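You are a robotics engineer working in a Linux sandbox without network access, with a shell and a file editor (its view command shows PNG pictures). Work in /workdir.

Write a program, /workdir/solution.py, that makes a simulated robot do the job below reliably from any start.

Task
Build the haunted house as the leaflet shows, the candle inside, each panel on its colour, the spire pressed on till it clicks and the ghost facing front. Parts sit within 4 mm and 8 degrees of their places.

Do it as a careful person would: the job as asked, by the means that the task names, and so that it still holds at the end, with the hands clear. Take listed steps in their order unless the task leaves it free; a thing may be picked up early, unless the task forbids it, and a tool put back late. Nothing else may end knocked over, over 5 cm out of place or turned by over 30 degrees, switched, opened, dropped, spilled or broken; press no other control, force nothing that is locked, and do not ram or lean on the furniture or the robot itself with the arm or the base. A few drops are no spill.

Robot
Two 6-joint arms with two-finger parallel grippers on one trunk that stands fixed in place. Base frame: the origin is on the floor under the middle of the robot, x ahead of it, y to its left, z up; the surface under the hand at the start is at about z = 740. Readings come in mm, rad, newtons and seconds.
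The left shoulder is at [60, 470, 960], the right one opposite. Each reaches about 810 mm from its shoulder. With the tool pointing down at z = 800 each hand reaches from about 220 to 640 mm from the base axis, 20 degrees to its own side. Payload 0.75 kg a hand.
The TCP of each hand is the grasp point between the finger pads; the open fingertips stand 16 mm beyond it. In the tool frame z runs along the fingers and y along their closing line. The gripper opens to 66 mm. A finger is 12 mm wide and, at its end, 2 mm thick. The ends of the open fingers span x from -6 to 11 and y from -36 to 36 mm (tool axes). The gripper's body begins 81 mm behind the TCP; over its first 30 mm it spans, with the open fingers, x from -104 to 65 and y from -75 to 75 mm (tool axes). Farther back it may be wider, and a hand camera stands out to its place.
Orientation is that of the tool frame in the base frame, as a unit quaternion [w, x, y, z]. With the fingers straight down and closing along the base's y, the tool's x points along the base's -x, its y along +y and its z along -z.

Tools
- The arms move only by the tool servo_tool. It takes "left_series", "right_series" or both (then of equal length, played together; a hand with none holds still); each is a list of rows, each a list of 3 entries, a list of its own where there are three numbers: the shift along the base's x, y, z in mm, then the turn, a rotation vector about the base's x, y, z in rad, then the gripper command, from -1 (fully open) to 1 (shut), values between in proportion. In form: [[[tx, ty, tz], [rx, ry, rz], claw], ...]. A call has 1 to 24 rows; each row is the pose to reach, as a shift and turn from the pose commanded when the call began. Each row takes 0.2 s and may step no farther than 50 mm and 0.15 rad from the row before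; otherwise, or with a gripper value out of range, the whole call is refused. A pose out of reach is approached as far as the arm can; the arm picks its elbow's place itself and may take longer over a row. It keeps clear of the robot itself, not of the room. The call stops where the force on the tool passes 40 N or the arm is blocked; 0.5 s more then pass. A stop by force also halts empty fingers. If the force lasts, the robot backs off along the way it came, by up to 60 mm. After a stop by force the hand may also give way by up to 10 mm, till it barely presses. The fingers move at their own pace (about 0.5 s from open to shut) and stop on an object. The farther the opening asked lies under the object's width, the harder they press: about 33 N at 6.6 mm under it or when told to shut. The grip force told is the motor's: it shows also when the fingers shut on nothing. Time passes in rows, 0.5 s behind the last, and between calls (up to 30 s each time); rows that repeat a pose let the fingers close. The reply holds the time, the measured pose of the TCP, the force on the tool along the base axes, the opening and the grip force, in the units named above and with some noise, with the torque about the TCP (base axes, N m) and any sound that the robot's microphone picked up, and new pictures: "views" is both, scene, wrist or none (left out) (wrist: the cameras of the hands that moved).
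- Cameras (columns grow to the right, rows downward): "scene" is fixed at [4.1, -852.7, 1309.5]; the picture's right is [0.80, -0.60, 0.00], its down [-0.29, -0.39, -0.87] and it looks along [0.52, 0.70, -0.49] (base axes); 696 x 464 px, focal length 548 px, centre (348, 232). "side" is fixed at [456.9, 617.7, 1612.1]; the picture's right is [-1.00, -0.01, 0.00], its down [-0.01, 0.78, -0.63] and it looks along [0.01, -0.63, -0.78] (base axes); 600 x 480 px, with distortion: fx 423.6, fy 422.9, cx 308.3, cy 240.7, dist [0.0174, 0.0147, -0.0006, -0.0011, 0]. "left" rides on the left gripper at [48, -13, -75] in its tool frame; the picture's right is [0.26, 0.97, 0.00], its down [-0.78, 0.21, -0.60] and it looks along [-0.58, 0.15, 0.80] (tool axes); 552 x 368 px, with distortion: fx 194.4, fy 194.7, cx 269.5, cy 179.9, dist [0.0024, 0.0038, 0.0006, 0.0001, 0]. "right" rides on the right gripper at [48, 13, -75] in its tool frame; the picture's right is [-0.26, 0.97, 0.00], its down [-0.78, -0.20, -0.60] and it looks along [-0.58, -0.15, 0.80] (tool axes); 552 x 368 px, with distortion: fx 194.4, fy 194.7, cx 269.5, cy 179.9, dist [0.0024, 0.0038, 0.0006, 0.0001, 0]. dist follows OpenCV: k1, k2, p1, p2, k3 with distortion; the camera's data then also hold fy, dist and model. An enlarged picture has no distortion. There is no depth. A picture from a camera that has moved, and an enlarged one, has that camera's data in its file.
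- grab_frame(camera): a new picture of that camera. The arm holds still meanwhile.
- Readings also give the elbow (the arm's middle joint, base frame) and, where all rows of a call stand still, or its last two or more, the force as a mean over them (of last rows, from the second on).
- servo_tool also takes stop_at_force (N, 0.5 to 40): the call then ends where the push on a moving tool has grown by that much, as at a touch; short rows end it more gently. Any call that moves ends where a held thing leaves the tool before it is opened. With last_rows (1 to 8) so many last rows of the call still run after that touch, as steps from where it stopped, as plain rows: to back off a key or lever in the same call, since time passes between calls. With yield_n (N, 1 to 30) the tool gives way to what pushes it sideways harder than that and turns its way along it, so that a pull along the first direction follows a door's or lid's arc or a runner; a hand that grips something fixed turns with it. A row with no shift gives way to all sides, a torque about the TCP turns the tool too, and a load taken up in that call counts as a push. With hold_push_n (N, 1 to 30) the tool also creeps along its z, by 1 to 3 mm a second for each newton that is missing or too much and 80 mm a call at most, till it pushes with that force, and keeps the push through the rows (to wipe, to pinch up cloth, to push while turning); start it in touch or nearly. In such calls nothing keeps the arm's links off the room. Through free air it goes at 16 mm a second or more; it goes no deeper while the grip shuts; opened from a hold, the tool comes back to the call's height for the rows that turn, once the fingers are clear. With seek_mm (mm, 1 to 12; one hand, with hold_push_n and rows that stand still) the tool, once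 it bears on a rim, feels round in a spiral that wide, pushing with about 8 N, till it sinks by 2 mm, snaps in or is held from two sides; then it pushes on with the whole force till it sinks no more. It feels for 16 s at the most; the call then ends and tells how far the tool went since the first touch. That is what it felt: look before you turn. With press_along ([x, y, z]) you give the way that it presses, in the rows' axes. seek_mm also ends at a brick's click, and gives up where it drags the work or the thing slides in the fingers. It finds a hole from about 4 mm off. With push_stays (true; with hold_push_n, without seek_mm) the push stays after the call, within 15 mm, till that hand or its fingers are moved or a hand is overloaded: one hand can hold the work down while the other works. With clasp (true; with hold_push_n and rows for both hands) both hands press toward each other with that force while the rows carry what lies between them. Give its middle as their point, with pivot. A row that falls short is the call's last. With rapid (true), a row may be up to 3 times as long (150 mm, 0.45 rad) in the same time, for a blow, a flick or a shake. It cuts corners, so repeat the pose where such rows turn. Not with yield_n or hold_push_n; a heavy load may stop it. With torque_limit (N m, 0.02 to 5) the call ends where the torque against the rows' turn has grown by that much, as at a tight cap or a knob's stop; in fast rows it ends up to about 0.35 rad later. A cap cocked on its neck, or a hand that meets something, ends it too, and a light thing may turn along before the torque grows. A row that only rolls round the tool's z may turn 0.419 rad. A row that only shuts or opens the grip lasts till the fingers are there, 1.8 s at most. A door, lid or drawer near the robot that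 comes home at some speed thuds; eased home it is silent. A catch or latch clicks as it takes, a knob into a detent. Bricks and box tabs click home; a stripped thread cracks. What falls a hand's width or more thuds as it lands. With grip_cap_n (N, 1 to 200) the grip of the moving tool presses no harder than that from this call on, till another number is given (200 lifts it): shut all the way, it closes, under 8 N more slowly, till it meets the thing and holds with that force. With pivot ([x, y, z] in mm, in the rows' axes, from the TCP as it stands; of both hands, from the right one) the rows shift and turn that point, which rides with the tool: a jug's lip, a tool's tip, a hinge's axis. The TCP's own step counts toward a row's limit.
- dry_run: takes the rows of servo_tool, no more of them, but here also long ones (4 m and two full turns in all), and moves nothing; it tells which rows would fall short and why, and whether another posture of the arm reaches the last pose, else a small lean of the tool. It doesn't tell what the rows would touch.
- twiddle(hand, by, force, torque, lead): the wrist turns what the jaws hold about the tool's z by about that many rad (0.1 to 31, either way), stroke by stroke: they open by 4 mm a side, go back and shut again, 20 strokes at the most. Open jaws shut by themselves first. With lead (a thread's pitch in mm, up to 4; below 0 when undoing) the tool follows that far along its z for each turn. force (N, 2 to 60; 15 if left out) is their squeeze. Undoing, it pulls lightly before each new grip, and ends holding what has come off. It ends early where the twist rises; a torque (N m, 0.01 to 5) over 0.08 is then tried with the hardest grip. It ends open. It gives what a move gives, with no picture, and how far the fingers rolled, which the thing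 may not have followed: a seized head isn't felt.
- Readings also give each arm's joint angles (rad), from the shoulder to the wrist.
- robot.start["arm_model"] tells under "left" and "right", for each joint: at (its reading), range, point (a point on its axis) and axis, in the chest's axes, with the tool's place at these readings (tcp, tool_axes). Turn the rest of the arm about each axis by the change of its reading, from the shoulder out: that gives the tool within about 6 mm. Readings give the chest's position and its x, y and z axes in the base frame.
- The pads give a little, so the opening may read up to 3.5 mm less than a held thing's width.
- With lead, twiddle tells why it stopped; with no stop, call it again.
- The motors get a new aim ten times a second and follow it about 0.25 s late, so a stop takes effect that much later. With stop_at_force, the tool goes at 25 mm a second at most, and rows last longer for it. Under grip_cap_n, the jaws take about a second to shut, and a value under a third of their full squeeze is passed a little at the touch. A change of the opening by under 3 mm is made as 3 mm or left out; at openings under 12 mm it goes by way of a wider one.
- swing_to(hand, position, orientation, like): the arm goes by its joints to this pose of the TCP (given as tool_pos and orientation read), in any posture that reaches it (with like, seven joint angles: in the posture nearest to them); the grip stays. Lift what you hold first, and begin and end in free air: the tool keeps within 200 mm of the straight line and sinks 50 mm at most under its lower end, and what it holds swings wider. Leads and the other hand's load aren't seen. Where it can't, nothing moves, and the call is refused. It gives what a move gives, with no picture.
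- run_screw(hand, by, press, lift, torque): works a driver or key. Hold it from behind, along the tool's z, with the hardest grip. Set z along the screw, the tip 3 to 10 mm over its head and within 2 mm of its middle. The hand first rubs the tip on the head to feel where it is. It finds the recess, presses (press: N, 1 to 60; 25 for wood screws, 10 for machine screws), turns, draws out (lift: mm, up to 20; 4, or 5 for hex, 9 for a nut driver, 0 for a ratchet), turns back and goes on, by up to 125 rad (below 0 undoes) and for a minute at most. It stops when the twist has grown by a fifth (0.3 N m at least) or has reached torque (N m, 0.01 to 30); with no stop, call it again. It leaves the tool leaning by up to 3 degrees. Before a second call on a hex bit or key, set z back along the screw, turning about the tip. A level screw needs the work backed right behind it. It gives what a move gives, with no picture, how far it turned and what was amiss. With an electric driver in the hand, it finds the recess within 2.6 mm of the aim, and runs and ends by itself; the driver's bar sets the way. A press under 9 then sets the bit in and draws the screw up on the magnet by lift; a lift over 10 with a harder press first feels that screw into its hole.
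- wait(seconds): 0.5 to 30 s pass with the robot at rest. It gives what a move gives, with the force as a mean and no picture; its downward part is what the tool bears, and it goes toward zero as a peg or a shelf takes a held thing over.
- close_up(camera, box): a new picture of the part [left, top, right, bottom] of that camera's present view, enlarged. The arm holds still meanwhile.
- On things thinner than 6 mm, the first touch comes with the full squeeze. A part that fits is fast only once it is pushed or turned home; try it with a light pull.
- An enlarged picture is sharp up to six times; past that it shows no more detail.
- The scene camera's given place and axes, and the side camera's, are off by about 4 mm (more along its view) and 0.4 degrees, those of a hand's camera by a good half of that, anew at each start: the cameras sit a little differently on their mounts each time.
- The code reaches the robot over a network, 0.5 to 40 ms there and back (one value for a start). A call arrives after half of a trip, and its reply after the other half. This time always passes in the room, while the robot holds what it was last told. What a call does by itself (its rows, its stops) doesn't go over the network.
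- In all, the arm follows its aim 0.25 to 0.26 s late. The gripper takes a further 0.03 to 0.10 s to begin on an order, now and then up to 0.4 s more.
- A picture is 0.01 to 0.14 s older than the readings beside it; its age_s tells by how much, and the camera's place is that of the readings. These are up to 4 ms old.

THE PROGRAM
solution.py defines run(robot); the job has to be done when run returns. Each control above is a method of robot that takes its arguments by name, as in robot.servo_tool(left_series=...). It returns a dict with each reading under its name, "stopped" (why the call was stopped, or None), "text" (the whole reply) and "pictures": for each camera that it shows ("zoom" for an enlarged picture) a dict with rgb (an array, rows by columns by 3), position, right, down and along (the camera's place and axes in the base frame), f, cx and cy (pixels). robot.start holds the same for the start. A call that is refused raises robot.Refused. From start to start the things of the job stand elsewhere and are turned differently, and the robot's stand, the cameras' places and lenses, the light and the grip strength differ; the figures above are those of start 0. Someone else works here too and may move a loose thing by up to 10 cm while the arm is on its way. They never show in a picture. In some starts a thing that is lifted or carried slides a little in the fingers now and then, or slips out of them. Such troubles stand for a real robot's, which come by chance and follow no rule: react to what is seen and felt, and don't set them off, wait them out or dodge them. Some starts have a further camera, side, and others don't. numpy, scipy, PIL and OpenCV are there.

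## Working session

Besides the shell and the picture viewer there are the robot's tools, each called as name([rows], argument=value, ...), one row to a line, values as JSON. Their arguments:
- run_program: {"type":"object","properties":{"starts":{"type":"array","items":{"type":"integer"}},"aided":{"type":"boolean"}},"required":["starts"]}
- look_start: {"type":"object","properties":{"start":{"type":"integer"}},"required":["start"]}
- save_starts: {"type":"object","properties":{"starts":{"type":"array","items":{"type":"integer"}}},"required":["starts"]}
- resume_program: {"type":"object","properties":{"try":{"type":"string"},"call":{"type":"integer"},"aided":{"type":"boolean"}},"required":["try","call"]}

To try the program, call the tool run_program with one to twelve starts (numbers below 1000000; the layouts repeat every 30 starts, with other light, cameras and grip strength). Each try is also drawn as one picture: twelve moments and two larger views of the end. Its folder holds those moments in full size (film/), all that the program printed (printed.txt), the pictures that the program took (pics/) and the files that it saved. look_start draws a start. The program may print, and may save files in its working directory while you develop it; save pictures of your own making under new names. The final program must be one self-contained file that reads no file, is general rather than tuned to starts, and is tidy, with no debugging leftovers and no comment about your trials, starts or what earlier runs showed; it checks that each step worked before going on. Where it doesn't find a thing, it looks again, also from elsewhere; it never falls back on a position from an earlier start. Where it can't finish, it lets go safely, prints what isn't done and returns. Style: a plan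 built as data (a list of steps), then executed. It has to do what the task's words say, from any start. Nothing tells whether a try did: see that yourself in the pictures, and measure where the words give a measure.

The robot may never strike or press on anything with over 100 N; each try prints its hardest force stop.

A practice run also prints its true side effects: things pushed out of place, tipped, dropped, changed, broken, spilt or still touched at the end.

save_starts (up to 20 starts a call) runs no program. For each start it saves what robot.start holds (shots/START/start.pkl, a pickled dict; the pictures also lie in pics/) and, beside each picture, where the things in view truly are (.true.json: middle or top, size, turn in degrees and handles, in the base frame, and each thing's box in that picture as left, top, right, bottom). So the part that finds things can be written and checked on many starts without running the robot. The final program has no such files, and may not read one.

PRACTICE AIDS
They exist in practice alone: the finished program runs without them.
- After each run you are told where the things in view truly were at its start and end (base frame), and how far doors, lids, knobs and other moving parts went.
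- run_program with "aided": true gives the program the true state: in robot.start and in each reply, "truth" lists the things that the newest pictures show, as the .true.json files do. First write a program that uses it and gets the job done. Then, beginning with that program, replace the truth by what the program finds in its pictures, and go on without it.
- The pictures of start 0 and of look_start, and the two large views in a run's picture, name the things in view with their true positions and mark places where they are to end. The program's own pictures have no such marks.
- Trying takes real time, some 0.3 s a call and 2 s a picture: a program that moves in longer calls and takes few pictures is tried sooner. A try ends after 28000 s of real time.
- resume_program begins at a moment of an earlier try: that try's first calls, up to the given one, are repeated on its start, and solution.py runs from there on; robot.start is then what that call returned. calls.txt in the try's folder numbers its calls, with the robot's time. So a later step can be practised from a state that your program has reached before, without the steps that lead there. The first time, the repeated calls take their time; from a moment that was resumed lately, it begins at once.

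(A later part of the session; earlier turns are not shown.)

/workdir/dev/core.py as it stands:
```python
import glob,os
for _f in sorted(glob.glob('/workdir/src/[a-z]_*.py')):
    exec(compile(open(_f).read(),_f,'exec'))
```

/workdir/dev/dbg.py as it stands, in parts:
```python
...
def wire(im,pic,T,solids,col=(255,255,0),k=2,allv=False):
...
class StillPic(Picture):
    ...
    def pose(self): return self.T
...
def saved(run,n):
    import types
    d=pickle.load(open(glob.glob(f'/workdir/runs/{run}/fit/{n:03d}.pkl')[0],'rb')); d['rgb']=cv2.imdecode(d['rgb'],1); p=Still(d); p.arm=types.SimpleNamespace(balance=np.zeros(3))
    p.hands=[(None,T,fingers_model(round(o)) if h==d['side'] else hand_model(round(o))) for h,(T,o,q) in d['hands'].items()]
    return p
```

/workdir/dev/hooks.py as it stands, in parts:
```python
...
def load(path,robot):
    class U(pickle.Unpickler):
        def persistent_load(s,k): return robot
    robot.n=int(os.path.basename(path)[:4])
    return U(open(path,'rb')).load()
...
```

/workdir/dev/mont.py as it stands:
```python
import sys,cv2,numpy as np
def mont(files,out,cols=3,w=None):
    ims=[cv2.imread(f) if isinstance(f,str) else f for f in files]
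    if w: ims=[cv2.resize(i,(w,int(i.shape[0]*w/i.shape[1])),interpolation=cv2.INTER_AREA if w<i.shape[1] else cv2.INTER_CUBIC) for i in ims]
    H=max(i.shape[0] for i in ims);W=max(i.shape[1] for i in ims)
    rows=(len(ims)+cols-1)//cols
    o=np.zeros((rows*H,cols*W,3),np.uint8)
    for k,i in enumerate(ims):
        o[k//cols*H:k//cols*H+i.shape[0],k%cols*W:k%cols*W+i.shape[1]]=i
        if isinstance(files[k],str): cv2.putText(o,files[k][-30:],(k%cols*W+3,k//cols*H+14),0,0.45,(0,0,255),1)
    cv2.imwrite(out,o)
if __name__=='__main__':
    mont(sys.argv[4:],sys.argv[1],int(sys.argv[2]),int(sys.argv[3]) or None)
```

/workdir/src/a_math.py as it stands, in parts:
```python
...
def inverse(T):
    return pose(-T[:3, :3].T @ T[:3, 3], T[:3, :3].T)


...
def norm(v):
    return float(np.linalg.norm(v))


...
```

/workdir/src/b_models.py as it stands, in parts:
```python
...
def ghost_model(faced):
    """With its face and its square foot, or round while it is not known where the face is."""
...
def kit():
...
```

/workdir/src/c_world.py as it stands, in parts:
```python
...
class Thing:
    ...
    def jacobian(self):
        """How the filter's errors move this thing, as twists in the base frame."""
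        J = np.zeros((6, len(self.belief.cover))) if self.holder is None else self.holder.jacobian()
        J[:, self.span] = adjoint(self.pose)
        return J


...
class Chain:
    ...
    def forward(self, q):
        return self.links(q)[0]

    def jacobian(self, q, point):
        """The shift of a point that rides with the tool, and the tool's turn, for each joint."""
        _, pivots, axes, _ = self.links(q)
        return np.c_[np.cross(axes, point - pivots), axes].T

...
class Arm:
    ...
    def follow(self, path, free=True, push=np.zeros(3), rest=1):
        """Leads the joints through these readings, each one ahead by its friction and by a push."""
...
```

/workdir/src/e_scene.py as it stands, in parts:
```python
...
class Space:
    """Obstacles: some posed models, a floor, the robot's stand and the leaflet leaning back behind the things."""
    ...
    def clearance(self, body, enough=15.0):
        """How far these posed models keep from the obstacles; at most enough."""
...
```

View /workdir/runs/021_start4/film.png

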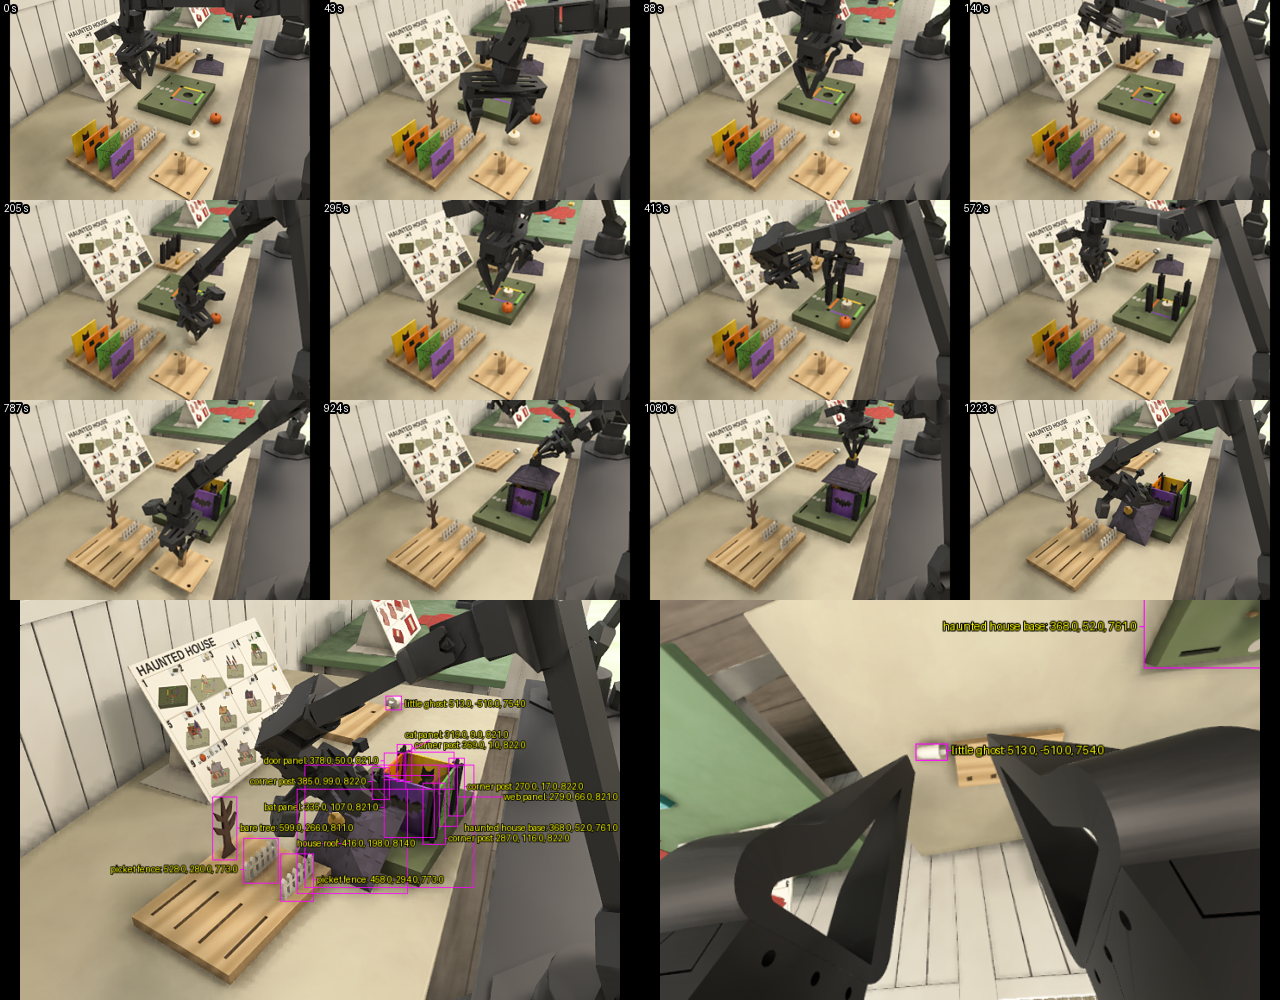

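```bash
cd /workdir && python dev/mont.py v/a.png 3 620 runs/021_start4/fit/{104,108,109,113,118,120}.jpg
```

```text
(no output)
```

View /workdir/v/a.png

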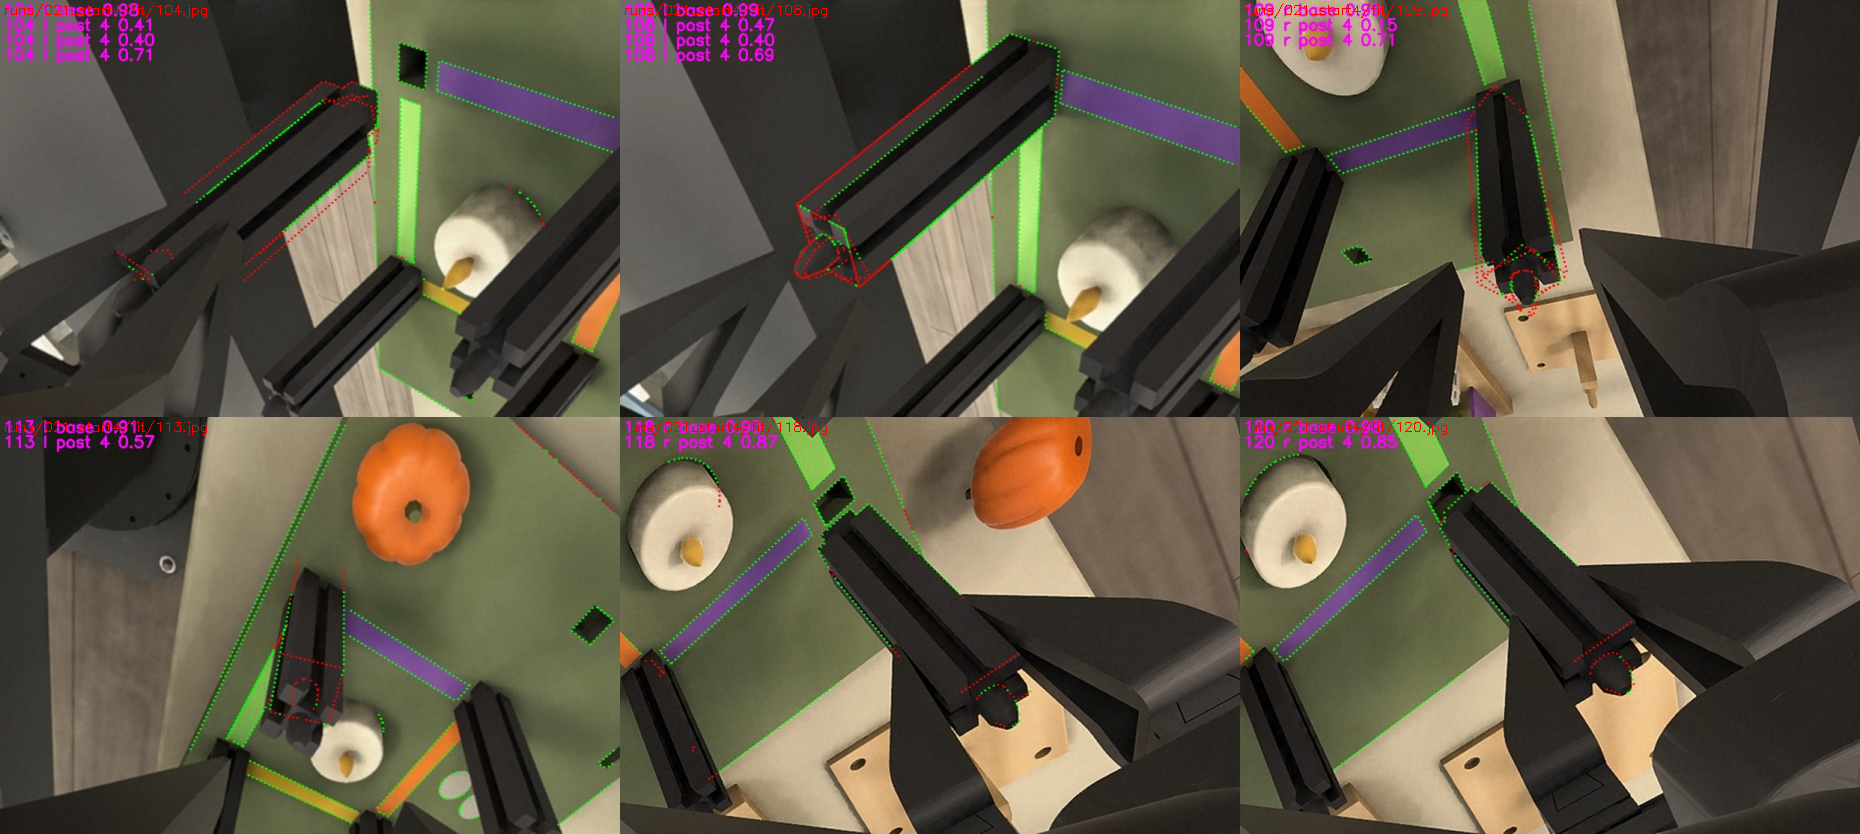

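```bash
cd /workdir/dev && cat > st.py <<'E'
"load a dumped state offline"
from dbg import *
import core,hooks,sys,types
sys.modules['hh']=core
class R:
    class Refused(Exception): pass
def state(pattern):
    return hooks.load(sorted(glob.glob('/workdir/runs/'+pattern))[0],R())
def follows(run):
    f=open(glob.glob(f'/workdir/runs/{run}/follow.pkl')[0],'rb'); out=[]
    while True:
        try: out.append(pickle.load(f))
        except EOFError: return out
core.L=lambda *a:None
E
cat > t35.py <<'E'
from st import *
b=state('021_start4/state/*install_post_4*'); sc=b.scene; pk=sc.things['pumpkin']; print(pk.pose[:3,3],pk.local[:3,3])
sp=Space([(pk.pose,pk.model)],0); d=saved('021_start4',118).d
loc=inverse(d['hands']['left'][0])@d['things']['post 4']
for r in follows('021_start4'):
    if 770<r['t']<814:
        a=sc.arms[r['side']=='right']; P=[r['q0']]+list(r['path'])
        print(round(r['t']),r['side'],r['held'],len(P))
        if r['held']:
          for q in P:
            body=a.body(q); T=body[0][0]@loc
            print('    ',T[:3,3].round(),round(sp.clearance([(T,sc.things['post 4'].model)],60)),round(sp.clearance(body,60)),q.round(2))
E
python t35.py
```

```text
[310.01 161.76 771.31] [105.41  80.4    0.11]
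771 left None 11
775 left None 7
777 left None 4
779 left None 4
781 left None 4
792 left post 4 8
     [292. 107. 770.] 23 45 [ 0.99  0.34  1.87  0.04  0.76 -0.55]
     [292. 107. 774.] 23 47 [ 0.99  0.33  1.87  0.04  0.77 -0.55]
     [292. 107. 778.] 23 49 [ 0.99  0.32  1.86  0.03  0.78 -0.55]
     [292. 107. 783.] 23 51 [ 0.99  0.31  1.86  0.03  0.8  -0.55]
     [292. 107. 787.] 23 54 [ 0.99  0.3   1.85  0.03  0.81 -0.55]
     [292. 107. 791.] 23 56 [ 0.99  0.3   1.85  0.03  0.82 -0.54]
     [292. 107. 795.] 23 59 [ 0.99  0.29  1.84  0.03  0.83 -0.54]
     [292. 107. 800.] 23 59 [ 0.99  0.28  1.84  0.03  0.85 -0.54]
805 right None 16
809 left post 4 4
     [289. 113. 786.] 18 49 [ 0.99  0.31  1.84  0.03  0.85 -0.56]
     [289. 112. 793.] 20 55 [ 0.99  0.3   1.83  0.04  0.87 -0.65]
     [290. 111. 799.] 22 60 [ 0.98  0.3   1.81  0.06  0.89 -0.74]
     [291. 109. 806.] 25 60 [ 0.98  0.29  1.8   0.07  0.92 -0.82]
814 left post 4 4
     [292. 108. 806.] 25 60 [ 0.98  0.29  1.79  0.06  0.92 -0.82]
     [290. 110. 804.] 24 60 [ 0.98  0.3   1.79  0.06  0.93 -0.82]
     [288. 112. 802.] 23 60 [ 0.98  0.3   1.8   0.06  0.93 -0.82]
     [286. 113. 800.] 21 60 [ 0.99  0.3   1.8   0.05  0.93 -0.82]
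```

```bash
cd /workdir/dev && cat > t36.py <<'E'
from st import *
b=state('021_start4/state/*install_post_4*'); sc=b.scene
X=[];Y=[]
for run in('021_start0','021_start4','021_start7','021_start8'):
  for r in follows(run):
    if np.abs(r['push']).max()>0 and norm(r['force'])>9 and norm(r['force'])<38:
        a=sc.arms[r['side']=='right']; q=r['q']; J=a.chain.jacobian(q,a.chain.forward(q)[:3,3])[:3]
        tau=J.T@r['force']/1e3; X.append(tau); Y.append(r['lag']-r['band'].mean(0))
        if r['push'][2]<-7: print(r['push'],r['force'],tau,Y[-1]*1e3)
X=np.array(X);Y=np.array(Y)
print(len(X),(X*X).sum(0)/(X*Y).sum(0),[np.corrcoef(X[:,k],Y[:,k])[0,1].round(2) for k in range(6)])
E
python t36.py
```

```text
[-0. -0. -8.] [ 4.46  7.39 22.14] [  0.08 -13.31  -8.95  -4.17  -1.2   -0.  ] [ -1.23 -61.25 -24.74 -62.02  -3.14   6.67]
[ -0.  -0. -26.] [ 4.81  7.08 16.  ] [-0.16 -9.4  -6.87 -3.15 -1.14 -0.  ] [  -7.32 -187.98  -39.94 -190.13   -9.04   22.08]
[ -0.  -0. -32.] [ 6.38  9.7  22.4 ] [ -0.09 -12.98  -9.62  -4.38  -1.49   0.  ] [   0.16 -197.24  -61.88 -200.54    2.92   29.34]
[-0. -0. -8.] [ 2.49  4.84 19.4 ] [  0.02 -10.95  -8.36  -2.86  -0.52   0.  ] [ -2.63 -55.29 -32.24 -40.78  -0.34  -2.45]
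[ -0.  -0. -14.] [ 3.21  6.61 30.08] [  0.13 -16.96 -12.69  -4.33  -0.7   -0.  ] [ -1.81 -79.68 -48.06 -62.27   5.2   -1.77]
[ -0.  -0. -26.] [ 2.78  8.8  11.49] [ 0.94 -6.32 -6.38 -1.99 -1.27 -0.  ] [  -2.88 -154.09  -61.57 -140.51    1.49   22.05]
[ -0.  -0. -32.] [ 4.09  6.93 25.72] [ -0.18 -13.84 -11.26  -3.79  -0.61   0.  ] [  -2.76 -204.85  -61.14 -174.61    8.45   16.53]
[-0. -0. -8.] [ 2.8  -3.85 19.6 ] [-0.11 -9.58 -6.93 -0.42 -0.95 -0.  ] [  0.49 -51.44 -23.01  -6.62   3.02  -2.71]
[ -0.  -0. -14.] [ 3.88 -6.88 33.93] [  0.26 -16.44 -11.88  -0.49  -1.51  -0.  ] [  0.07 -81.41 -22.4   -6.09  -0.18  -2.22]
[ -0.  -0. -26.] [ 2.7  -2.62 15.94] [-0.41 -7.63 -5.58 -0.38 -0.7   0.  ] [  -0.57 -124.35  -69.76   -5.76   -0.98   -0.88]
[ -0.  -0. -32.] [ 2.52 -3.55 23.15] [ -0.1  -10.94  -7.84  -0.27  -0.79   0.  ] [  -3.33 -155.38  -62.53   -3.37   -2.85   -1.45]
[-0. -0. -8.] [ 3.42  6.18 21.81] [  0.42 -12.16  -9.99  -2.86  -0.44   0.  ] [  1.13 -54.93 -27.02 -43.9    4.84   4.08]
[ -0.  -0. -14.] [ 6.29  9.68 34.91] [  0.22 -19.44 -16.04  -4.59  -0.59   0.  ] [ -0.14 -83.86 -48.06 -66.03   9.12   0.79]
[ -0.  -0. -26.] [ 3.98  6.67 12.29] [ 0.31 -6.77 -6.57 -1.84 -0.63 -0.  ] [   2.46 -142.14  -81.98 -118.02   24.11   11.05]
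[ -0.  -0. -32.] [ 3.82  7.18 19.21] [  0.55 -10.4   -9.26  -2.59  -0.59  -0.  ] [   5.3  -177.8   -79.26 -129.45   29.32   15.39]
[-0. -0. -8.] [ 3.    5.65 18.9 ] [  0.4  -10.83  -8.58  -2.7   -0.75   0.  ] [  2.4  -55.76 -31.92 -34.44   2.4   -1.84]
[ -0.  -0. -14.] [ 3.82  8.17 33.64] [  0.84 -19.31 -14.79  -4.57  -1.13   0.  ] [ -0.66 -82.87 -52.19 -61.6   -3.16 -12.31]
[ -0.  -0. -26.] [ 4.06  5.96 12.37] [-0.   -7.02 -6.3  -1.95 -0.77 -0.  ] [  -1.36 -146.83  -78.46 -134.88   -1.28    6.67]
[ -0.  -0. -32.] [ 5.56 10.48 21.29] [  0.74 -11.89 -10.77  -3.26  -1.43   0.  ] [   4.57 -182.39  -86.44 -151.65    5.56   14.61]
63 [209.48 141.85 245.87  38.84 300.09  -0.  ] [np.float64(0.75), np.float64(0.44), np.float64(0.59), np.float64(0.75), np.float64(0.47), np.float64(-0.15)]
```

```bash
cd /workdir && sed -n '/===== install ceiling/,/grip/p' runs/021_start7/log.txt | cut -c1-150;  for s in 0 7 8 4; do awk '/install spire/{exit} / p[0-9]+ /{for(i=1;i<=NF;i++) if($i=="sh"){ if($(i+1)<0.72 && $(i+3)>12) print FILENAME,$0}}' runs/021_start$s/log.txt | cut -c10-140 | grep -v "post 4" | head -30; done
```

```text
 939 ===== install ceiling 406 cpu 48
 939 route ceiling 0.3 ['left']
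 959   p139 l ceiling sh 0.00 n 0 su 0 [0. 0. 0. 0. 0. 0.]
 959   p139 l ceiling sh 0.00 n 4 su 2 [ 3.9 -2.6  0.  -0.  -0.  -0.1]
 959   p139 l ceiling sh 0.00 n 4 su 0 [ 3.9 -2.7  0.  -0.  -0.  -0.2]
 959 TROUBLE the ceiling is not where it was
 963   p140 l ceiling sh 0.00 n 0 su 0 [ 0.1  0.1 -0.   0.  -0.  -0. ]
 964   p140 l ceiling sh 0.02 n 3 su 0 [ 0.9  1.5 -0.1  0.  -0.  -0.4]
 964   p140 l ceiling sh 0.08 n 25 su 3 [-9.   9.5 -0.1  0.   0.   0.5]
 964   p140 l ceiling sh 1.00 n 210 su 0 [-0.3  3.2 -0.1 -0.1  0.1 -1.4]
 964   p140 l ceiling sh 0.04 n 9 su 1 [-5.5  4.9 -0.   0.1  0.2  0.9]
 964   p140 l ceiling sh 0.26 n 71 su 25 [-25.6   7.2  -0.2   0.3   0.6 -21.8]
 964   p140 l ceiling sh 1.00 n 210 su 0 [-0. -0. -0. -0.  0.  0.]
 964 route ceiling 0.4 ['left']
 969   p141 l ceiling sh 0.92 n 319 su 1 [0.  0.4 0.  0.2 0.  0.1]
 972   p142 l ceiling sh 0.95 n 217 su 0 [0.3 0.4 0.2 0.1 0.  0.1]
 974   p143 l ceiling sh 0.97 n 207 su 0 [-0.1  0.1  0.2  0.   0.   0. ]
 977 reach miss [-1.6 -1.1  1.2] [ 0.1  0.3 -0. ]
 982   p144 l ceiling sh 0.94 n 199 su 0 [ 0.2  0.2  0.   0.  -0.   0. ]
 985 reach miss [-0.6 -0.4  1.3] [0.  0.6 0.1]
 987 grip 15.2 [-0.6 -0.   1.3  0.  -0.3 -0. ]
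start0/log.txt   13   p1 l base sh 0.21 n 65 su 3 [ -0.    4.3 -14.4   1.1   2.4   0.5]
start0/log.txt  125   p19 r post rack sh 0.29 n 126 su 2 [-2.8  3.3  1.4  0.1 -0.1 -3.5]
start0/log.txt  133   p20 l panel rack sh 0.10 n 57 su 7 [12.7  9.4  0.2 -0.4 -0.   9.6]
start0/log.txt  133   p20 l panel rack sh 0.05 n 32 su 2 [-9.5  2.3 -0.4  0.1  0.3  4.5]
start0/log.txt  149   p22 l ceiling sh 0.09 n 42 su 6 [  5.1 -14.1   0.    0.   -0.2   6.8]
start0/log.txt  168   p25 r ghost sh 0.65 n 32 su 0 [ 0.2 -1.3  0.2 -0.1 -0.2  0.5]
start0/log.txt  168   p25 r ghost sh 0.67 n 16 su 2 [ 4.6  7.8  0.3  0.1 -0.1 -0.1]
start0/log.txt  168   p25 r ghost sh 0.30 n 17 su 0 [ 1.1  3.1  0.1 -0.  -0.  -1.6]
start0/log.txt  168   p25 r ghost sh 0.57 n 30 su 0 [-0.1 -0.1  0.2 -0.  -0.  -0. ]
start0/log.txt  168   p25 r ghost sh 0.71 n 52 su 1 [ 0.  -0.2  0.4 -0.1 -0.3 -4.3]
start0/log.txt  261   p39 l candle sh 0.69 n 42 su 0 [-0.  -0.1 -0.   0.  -0.   0.1]
start0/log.txt  449   p68 r post 3 sh 0.66 n 33 su 0 [ 0.  -0.   0.1  0.  -0.  -0. ]
start0/log.txt  495   p72 r post 3 sh 0.71 n 32 su 0 [0.1 0.2 0.3 0.  0.  0.1]
start0/log.txt  526   p77 r post rack sh 0.69 n 245 su 1 [ 0.3  0.7 -0.1 -0.1 -0.  -0. ]
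start0/log.txt  529   p78 r post rack sh 0.65 n 192 su 0 [ 0.1  0.1 -0.3 -0.1 -0.  -0.1]
start0/log.txt  620   p92 l panel rack sh 0.44 n 88 su 0 [ 0.6  0.6 -0.2  0.  -0.   0.1]
start0/log.txt  620   p92 l panel rack sh 0.26 n 109 su 3 [ 0.8  0.5 -1.3 -0.1  0.   0.1]
start0/log.txt  623   p93 l panel rack sh 0.68 n 59 su 0 [-0.1  0.4 -0.1  0.   0.   0.1]
start0/log.txt  626   p94 l panel rack sh 0.50 n 21 su 0 [-0.1  0.  -0.   0.   0.  -0.1]
start0/log.txt  626   p94 l panel rack sh 0.27 n 21 su 0 [-0.1  0.  -0.   0.   0.  -0. ]
start0/log.txt  708   p103 l panel rack sh 0.70 n 240 su 2 [ 0.1  0.2 -0.7 -0.2  0.1 -0.1]
start0/log.txt  711   p104 l green panel sh 0.69 n 49 su 0 [ 0.3  0.5  0.   0.1 -0.2  0.1]
start0/log.txt  713   p105 l green panel sh 0.68 n 37 su 0 [ 0.1  0.1 -0.   0.1 -0.1 -0. ]
start0/log.txt  719   p106 l green panel sh 0.57 n 22 su 0 [-0.2 -0.3  0.1  0.1  0.1  0.3]
start0/log.txt  813   p117 l orange panel sh 0.42 n 33 su 11 [-1.   4.2  3.   4.   1.2 -0.1]
start0/log.txt  813   p117 l orange panel sh 0.42 n 35 su 7 [-0.8  3.7  3.4  3.7  1.1 -0.2]
start0/log.txt  813   p117 l orange panel sh 0.55 n 43 su 4 [-0.8  1.5  5.1  2.   0.9 -0. ]
start0/log.txt  818   p118 l orange panel sh 0.66 n 68 su 2 [-0.5 -0.2  1.7 -0.7  0.4  0.9]
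start0/log.txt  840   p120 l orange panel sh 0.70 n 47 su 4 [-0.2  0.9 -1.   0.8  0.1  0.4]
start0/log.txt  915   p128 l purple panel sh 0.34 n 32 su 12 [-1.8  4.7  3.2  4.4  1.7 -0.2]
start7/log.txt   13   p1 l base sh 0.34 n 105 su 11 [-20.1   4.6   8.4  -2.1   0.6 -15.5]
start7/log.txt   13   p1 l base sh 0.10 n 41 su 1 [  0.4  14.  -12.6   1.9  -0.1   3.3]
start7/log.txt  117   p19 r post rack sh 0.49 n 243 su 12 [ -2.    1.6  -2.    0.2   0.  -21.5]
start7/log.txt  117   p19 r post rack sh 0.10 n 103 su 7 [ 0.7 -9.6 -0.8 -0.5 -1.6 -9.2]
start7/log.txt  126   p20 l panel rack sh 0.10 n 42 su 10 [13.6 -4.6  1.   0.8  0.2 15.7]
start7/log.txt  126   p20 l panel rack sh 0.24 n 168 su 11 [19.  -4.6  1.  -0.4 -0.7 10.7]
start7/log.txt  151   p24 l candle sh 0.08 n 20 su 0 [-1.7 -3.8 -0.1  0.   0.1  0.5]
start7/log.txt  161   p25 l ghost sh 0.44 n 15 su 3 [ -1.8 -11.5   0.4   0.    0.   -2.3]
start7/log.txt  161   p25 l ghost sh 0.34 n 15 su 2 [ 5.1 -8.   0.6  0.  -0.  -2.6]
start7/log.txt  165   p26 l ghost sh 0.54 n 26 su 11 [ 14.9 -11.6   1.6  -0.4  -0.1  12.1]
start7/log.txt  172   p27 l ghost sh 0.34 n 17 su 2 [ 8.3  0.3  0.5  0.1 -0.1 -6.4]
start7/log.txt  172   p27 l ghost sh 0.23 n 14 su 5 [13.7  2.5  0.7  0.  -0.1 -3.1]
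start7/log.txt  178   p28 l ghost sh 0.51 n 20 su 4 [13.6 -2.9  0.9  0.  -0.2 -0.7]
start7/log.txt  178   p28 l ghost sh 0.33 n 13 su 4 [ -0.2 -12.9   1.4   0.2  -0.   -3.4]
start7/log.txt  183   p29 r ghost sh 0.25 n 13 su 2 [ 5.4 -0.3  0.3  0.1 -0.  -8.9]
start7/log.txt  183   p29 r ghost sh 0.53 n 22 su 1 [ 0.8 -4.  -0.1 -0.1  0.   5.5]
start7/log.txt  188   p30 r ghost sh 0.27 n 16 su 4 [  6.5 -12.4  -0.   -0.   -0.   -0.5]
start7/log.txt  188   p30 r ghost sh 0.39 n 23 su 2 [ 1.6  2.3  0.1 -0.1 -0.  10.5]
start7/log.txt  356   p58 r post 2 sh 0.70 n 41 su 0 [-1.1 -0.5  0.  -0.2  0.5  0.1]
start7/log.txt  550   p89 l panel rack sh 0.30 n 89 su 1 [ 0.8  0.3 -0.3  0.  -0.   0. ]
start7/log.txt  550   p89 l panel rack sh 0.37 n 97 su 1 [ 1.  -0.4 -1.1 -0.   0.1  0. ]
start7/log.txt  651   p100 l panel rack sh 0.54 n 255 su 2 [ 0.7  0.3 -0.6 -0.1  0.1 -0. ]
start7/log.txt  651   p100 l panel rack sh 0.52 n 257 su 1 [ 0.8  0.3 -0.7 -0.1  0.1 -0. ]
start7/log.txt  655   p101 l panel rack sh 0.45 n 141 su 2 [ 0.7  0.2 -0.7 -0.1  0.1 -0.1]
start7/log.txt  655   p101 l panel rack sh 0.44 n 141 su 1 [ 0.8  0.2 -0.7 -0.1  0.2 -0.1]
start7/log.txt  657   p102 l panel rack sh 0.43 n 51 su 1 [ 0.4 -0.3 -0.7 -0.1  0.1 -0.2]
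start7/log.txt  657   p102 l panel rack sh 0.33 n 55 su 1 [ 1.3 -0.5 -0.7 -0.1  0.1  0.2]
start7/log.txt  964   p140 l ceiling sh 0.08 n 25 su 3 [-9.   9.5 -0.1  0.   0.   0.5]
start7/log.txt  964   p140 l ceiling sh 0.26 n 71 su 25 [-25.6   7.2  -0.2   0.3   0.6 -21.8]
start7/log.txt 1019   p147 r ceiling sh 0.60 n 258 su 26 [ 3.  -1.9 -5.5 -0.6 -2.6 -0.2]
start8/log.txt   13   p1 l base sh 0.25 n 72 su 4 [-15.6  -6.2  -8.5   2.2  -0.7   4.8]
start8/log.txt   13   p1 l base sh 0.27 n 70 su 6 [  0.3 -14.1   8.1   0.5  -1.9 -17.9]
start8/log.txt  132   p19 r post rack sh 0.63 n 305 su 28 [ 14.4 -19.5  -2.5  -0.1   0.2  24.1]
start8/log.txt  132   p19 r post rack sh 0.24 n 214 su 4 [ 2.5 -1.3 -2.5 -0.5 -0.   0.4]
start8/log.txt  142   p20 l panel rack sh 0.09 n 99 su 7 [11.  11.1  0.4 -0.2 -0.3  9.4]
start8/log.txt  143   p20 l panel rack sh 0.10 n 48 su 5 [-8.9 -7.4 -1.  -0.3 -0.2 -8.5]
start8/log.txt  183   p25 l ghost sh 0.32 n 17 su 4 [  8.8 -10.6   0.8   0.   -0.   -0.8]
start8/log.txt  183   p25 l ghost sh 0.35 n 16 su 3 [ 5.3 -6.6  0.4 -0.2  0.1  7.7]
start8/log.txt  183   p25 l ghost sh 0.48 n 14 su 2 [ 2.  -9.6  0.6 -0.2 -0.1  2.8]
start8/log.txt  189   p26 l ghost sh 0.18 n 16 su 3 [ 4.7 -4.8  0.5  0.1 -0.1 -9.2]
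start8/log.txt  228   p32 l candle sh 0.67 n 29 su 0 [ 0.6  0.   0.2  0.2 -0.4 -0. ]
start8/log.txt  231   p33 l candle sh 0.69 n 29 su 0 [-0.1 -0.5  0.2 -0.4 -0.1  0. ]
start8/log.txt  617   p90 l panel rack sh 0.57 n 90 su 1 [-0.4  0.9 -0.6  0.1  0.   0.1]
start8/log.txt  623   p92 l panel rack sh 0.65 n 42 su 0 [ 0.   0.   0.   0.  -0.  -0.1]
start8/log.txt  629   p93 l yellow panel sh 0.67 n 22 su 0 [ 0.3  0.1 -0.2 -0.  -0.4  0.2]
start8/log.txt  983   p133 r base sh 0.59 n 86 su 2 [ 0.3  0.5 -0.4 -0.1  0.   0.1]
start4/log.txt   12   p1 l base sh 0.13 n 66 su 1 [ 1.3 17.5 -6.7  2.2 -0.6  0.3]
start4/log.txt   13   p1 l base sh 0.32 n 101 su 6 [ -5.6 -15.1  -7.2   2.8  -1.    2.7]
start4/log.txt  126   p19 r post rack sh 0.12 n 63 su 1 [ 6.5 -2.3  0.7  0.4  0.3 -1. ]
start4/log.txt  126   p19 r post rack sh 0.12 n 190 su 8 [-7.4  5.4 -2.9  1.2 -0.5  5.8]
start4/log.txt  134   p20 l panel rack sh 0.22 n 153 su 1 [ 2.3 -1.3  0.2 -0.3 -0.8 -1.3]
start4/log.txt  134   p20 l panel rack sh 0.07 n 44 su 2 [ 7.6 -0.1  0.3 -0.4 -0.5 -0. ]
start4/log.txt  147   p22 l ceiling sh 0.23 n 109 su 20 [ 11.2 -17.1  -0.1  -0.    0.3 -23.8]
start4/log.txt  170   p25 l ghost sh 0.35 n 14 su 4 [  4.3 -12.4   1.    0.1  -0.1  -4.6]
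start4/log.txt  170   p25 l ghost sh 0.17 n 16 su 2 [ 5.7 -3.6  0.3 -0.1 -0.   5.1]
start4/log.txt  175   p26 l ghost sh 0.48 n 17 su 0 [ 0.7 -2.4  0.1 -0.1  0.   3.5]
start4/log.txt  179   p27 l ghost sh 0.24 n 15 su 2 [ 6.1 -8.2  0.9  0.   0.  -2. ]
start4/log.txt  179   p27 l ghost sh 0.39 n 19 su 1 [ 2.5 -2.8  0.2 -0.1  0.   5.3]
start4/log.txt  179   p27 l ghost sh 0.12 n 14 su 3 [ 5.1 11.5 -0.  -0.1  0.1 -0.9]
start4/log.txt  187   p28 l ghost sh 0.11 n 16 su 0 [ 1.8 -3.3  0.3  0.  -0.  -2.3]
start4/log.txt  187   p28 l ghost sh 0.32 n 21 su 3 [ 3.4  1.1  0.1 -0.1  0.  11.9]
start4/log.txt  204   p31 r ghost sh 0.37 n 15 su 2 [ 5.6 -4.   0.2 -0.2  0.   5.8]
start4/log.txt  204   p31 r ghost sh 0.54 n 24 su 2 [-0.9 -8.5 -0.3 -0.1  0.   3.4]
start4/log.txt  209   p32 r ghost sh 0.24 n 20 su 0 [ 3.8 -2.   0.1  0.   0.  -2.2]
start4/log.txt  209   p32 r ghost sh 0.22 n 17 su 4 [  5.6 -12.7  -0.1   0.    0.   -2.3]
start4/log.txt  209   p32 r ghost sh 0.46 n 24 su 2 [ 4.2  1.6  0.1 -0.1 -0.   8.4]
start4/log.txt  216   p33 r ghost sh 0.66 n 23 su 0 [-0.9 -3.1 -0.1  0.1 -0.1 -1.2]
start4/log.txt  216   p33 r ghost sh 0.27 n 14 su 1 [ 1.   6.8  0.2  0.2 -0.  -1.4]
start4/log.txt  248   p37 l candle sh 0.63 n 28 su 0 [-0.5  0.1  0.1  0.1  0.1 -0. ]
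start4/log.txt  524   p77 r post 2 sh 0.67 n 34 su 0 [-0.1 -0.1  0.   0.  -0.   0. ]
start4/log.txt  530   p78 r post 2 sh 0.65 n 23 su 1 [ 0.  -0.1 -0.2 -0.5 -0.6  0.1]
start4/log.txt  587   p85 r post 2 sh 0.65 n 24 su 0 [-0.   0.2  0.1 -0.1  0.   0.1]
start4/log.txt  669   p97 l post 3 sh 0.61 n 116 su 0 [ 0.4  0.4  0.2  0.1 -0.2  0.4]
start4/log.txt  856   p125 l panel rack sh 0.21 n 62 su 0 [ 0.2  0.3 -0.1  0.  -0.  -0. ]
start4/log.txt  856   p125 l panel rack sh 0.27 n 59 su 0 [ 0.2  0.3  0.   0.   0.  -0. ]
start4/log.txt  858   p126 l panel rack sh 0.38 n 52 su 0 [-0.2  0.1 -0.3 -0.  -0.   0. ]
```

```bash
cd /workdir && cat > dev/t37.py <<'E'
from dbg import *
from mont import mont
import sys
K=kit(); K['ghost']=ghost_model(True)
ims=[]
for a in sys.argv[1:]:
    run,n,name=a.split(':'); name=name.replace('_',' '); p=saved(run,int(n)); im=cv2.resize(p.rgb[:,:,::-1],None,fx=2,fy=2,interpolation=cv2.INTER_CUBIC)
    wire(im,p,p.d['things'][name],K[name].solids)
    cv2.putText(im,a,(4,24),0,.8,(255,0,255),2); ims.append(im)
mont(ims,'/workdir/v/a.png',2,940)
E
cd dev; python t37.py 021_start0:117:orange_panel 021_start0:128:purple_panel 021_start0:106:green_panel 021_start7:101:panel_rack
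```

```text
(no output)
```

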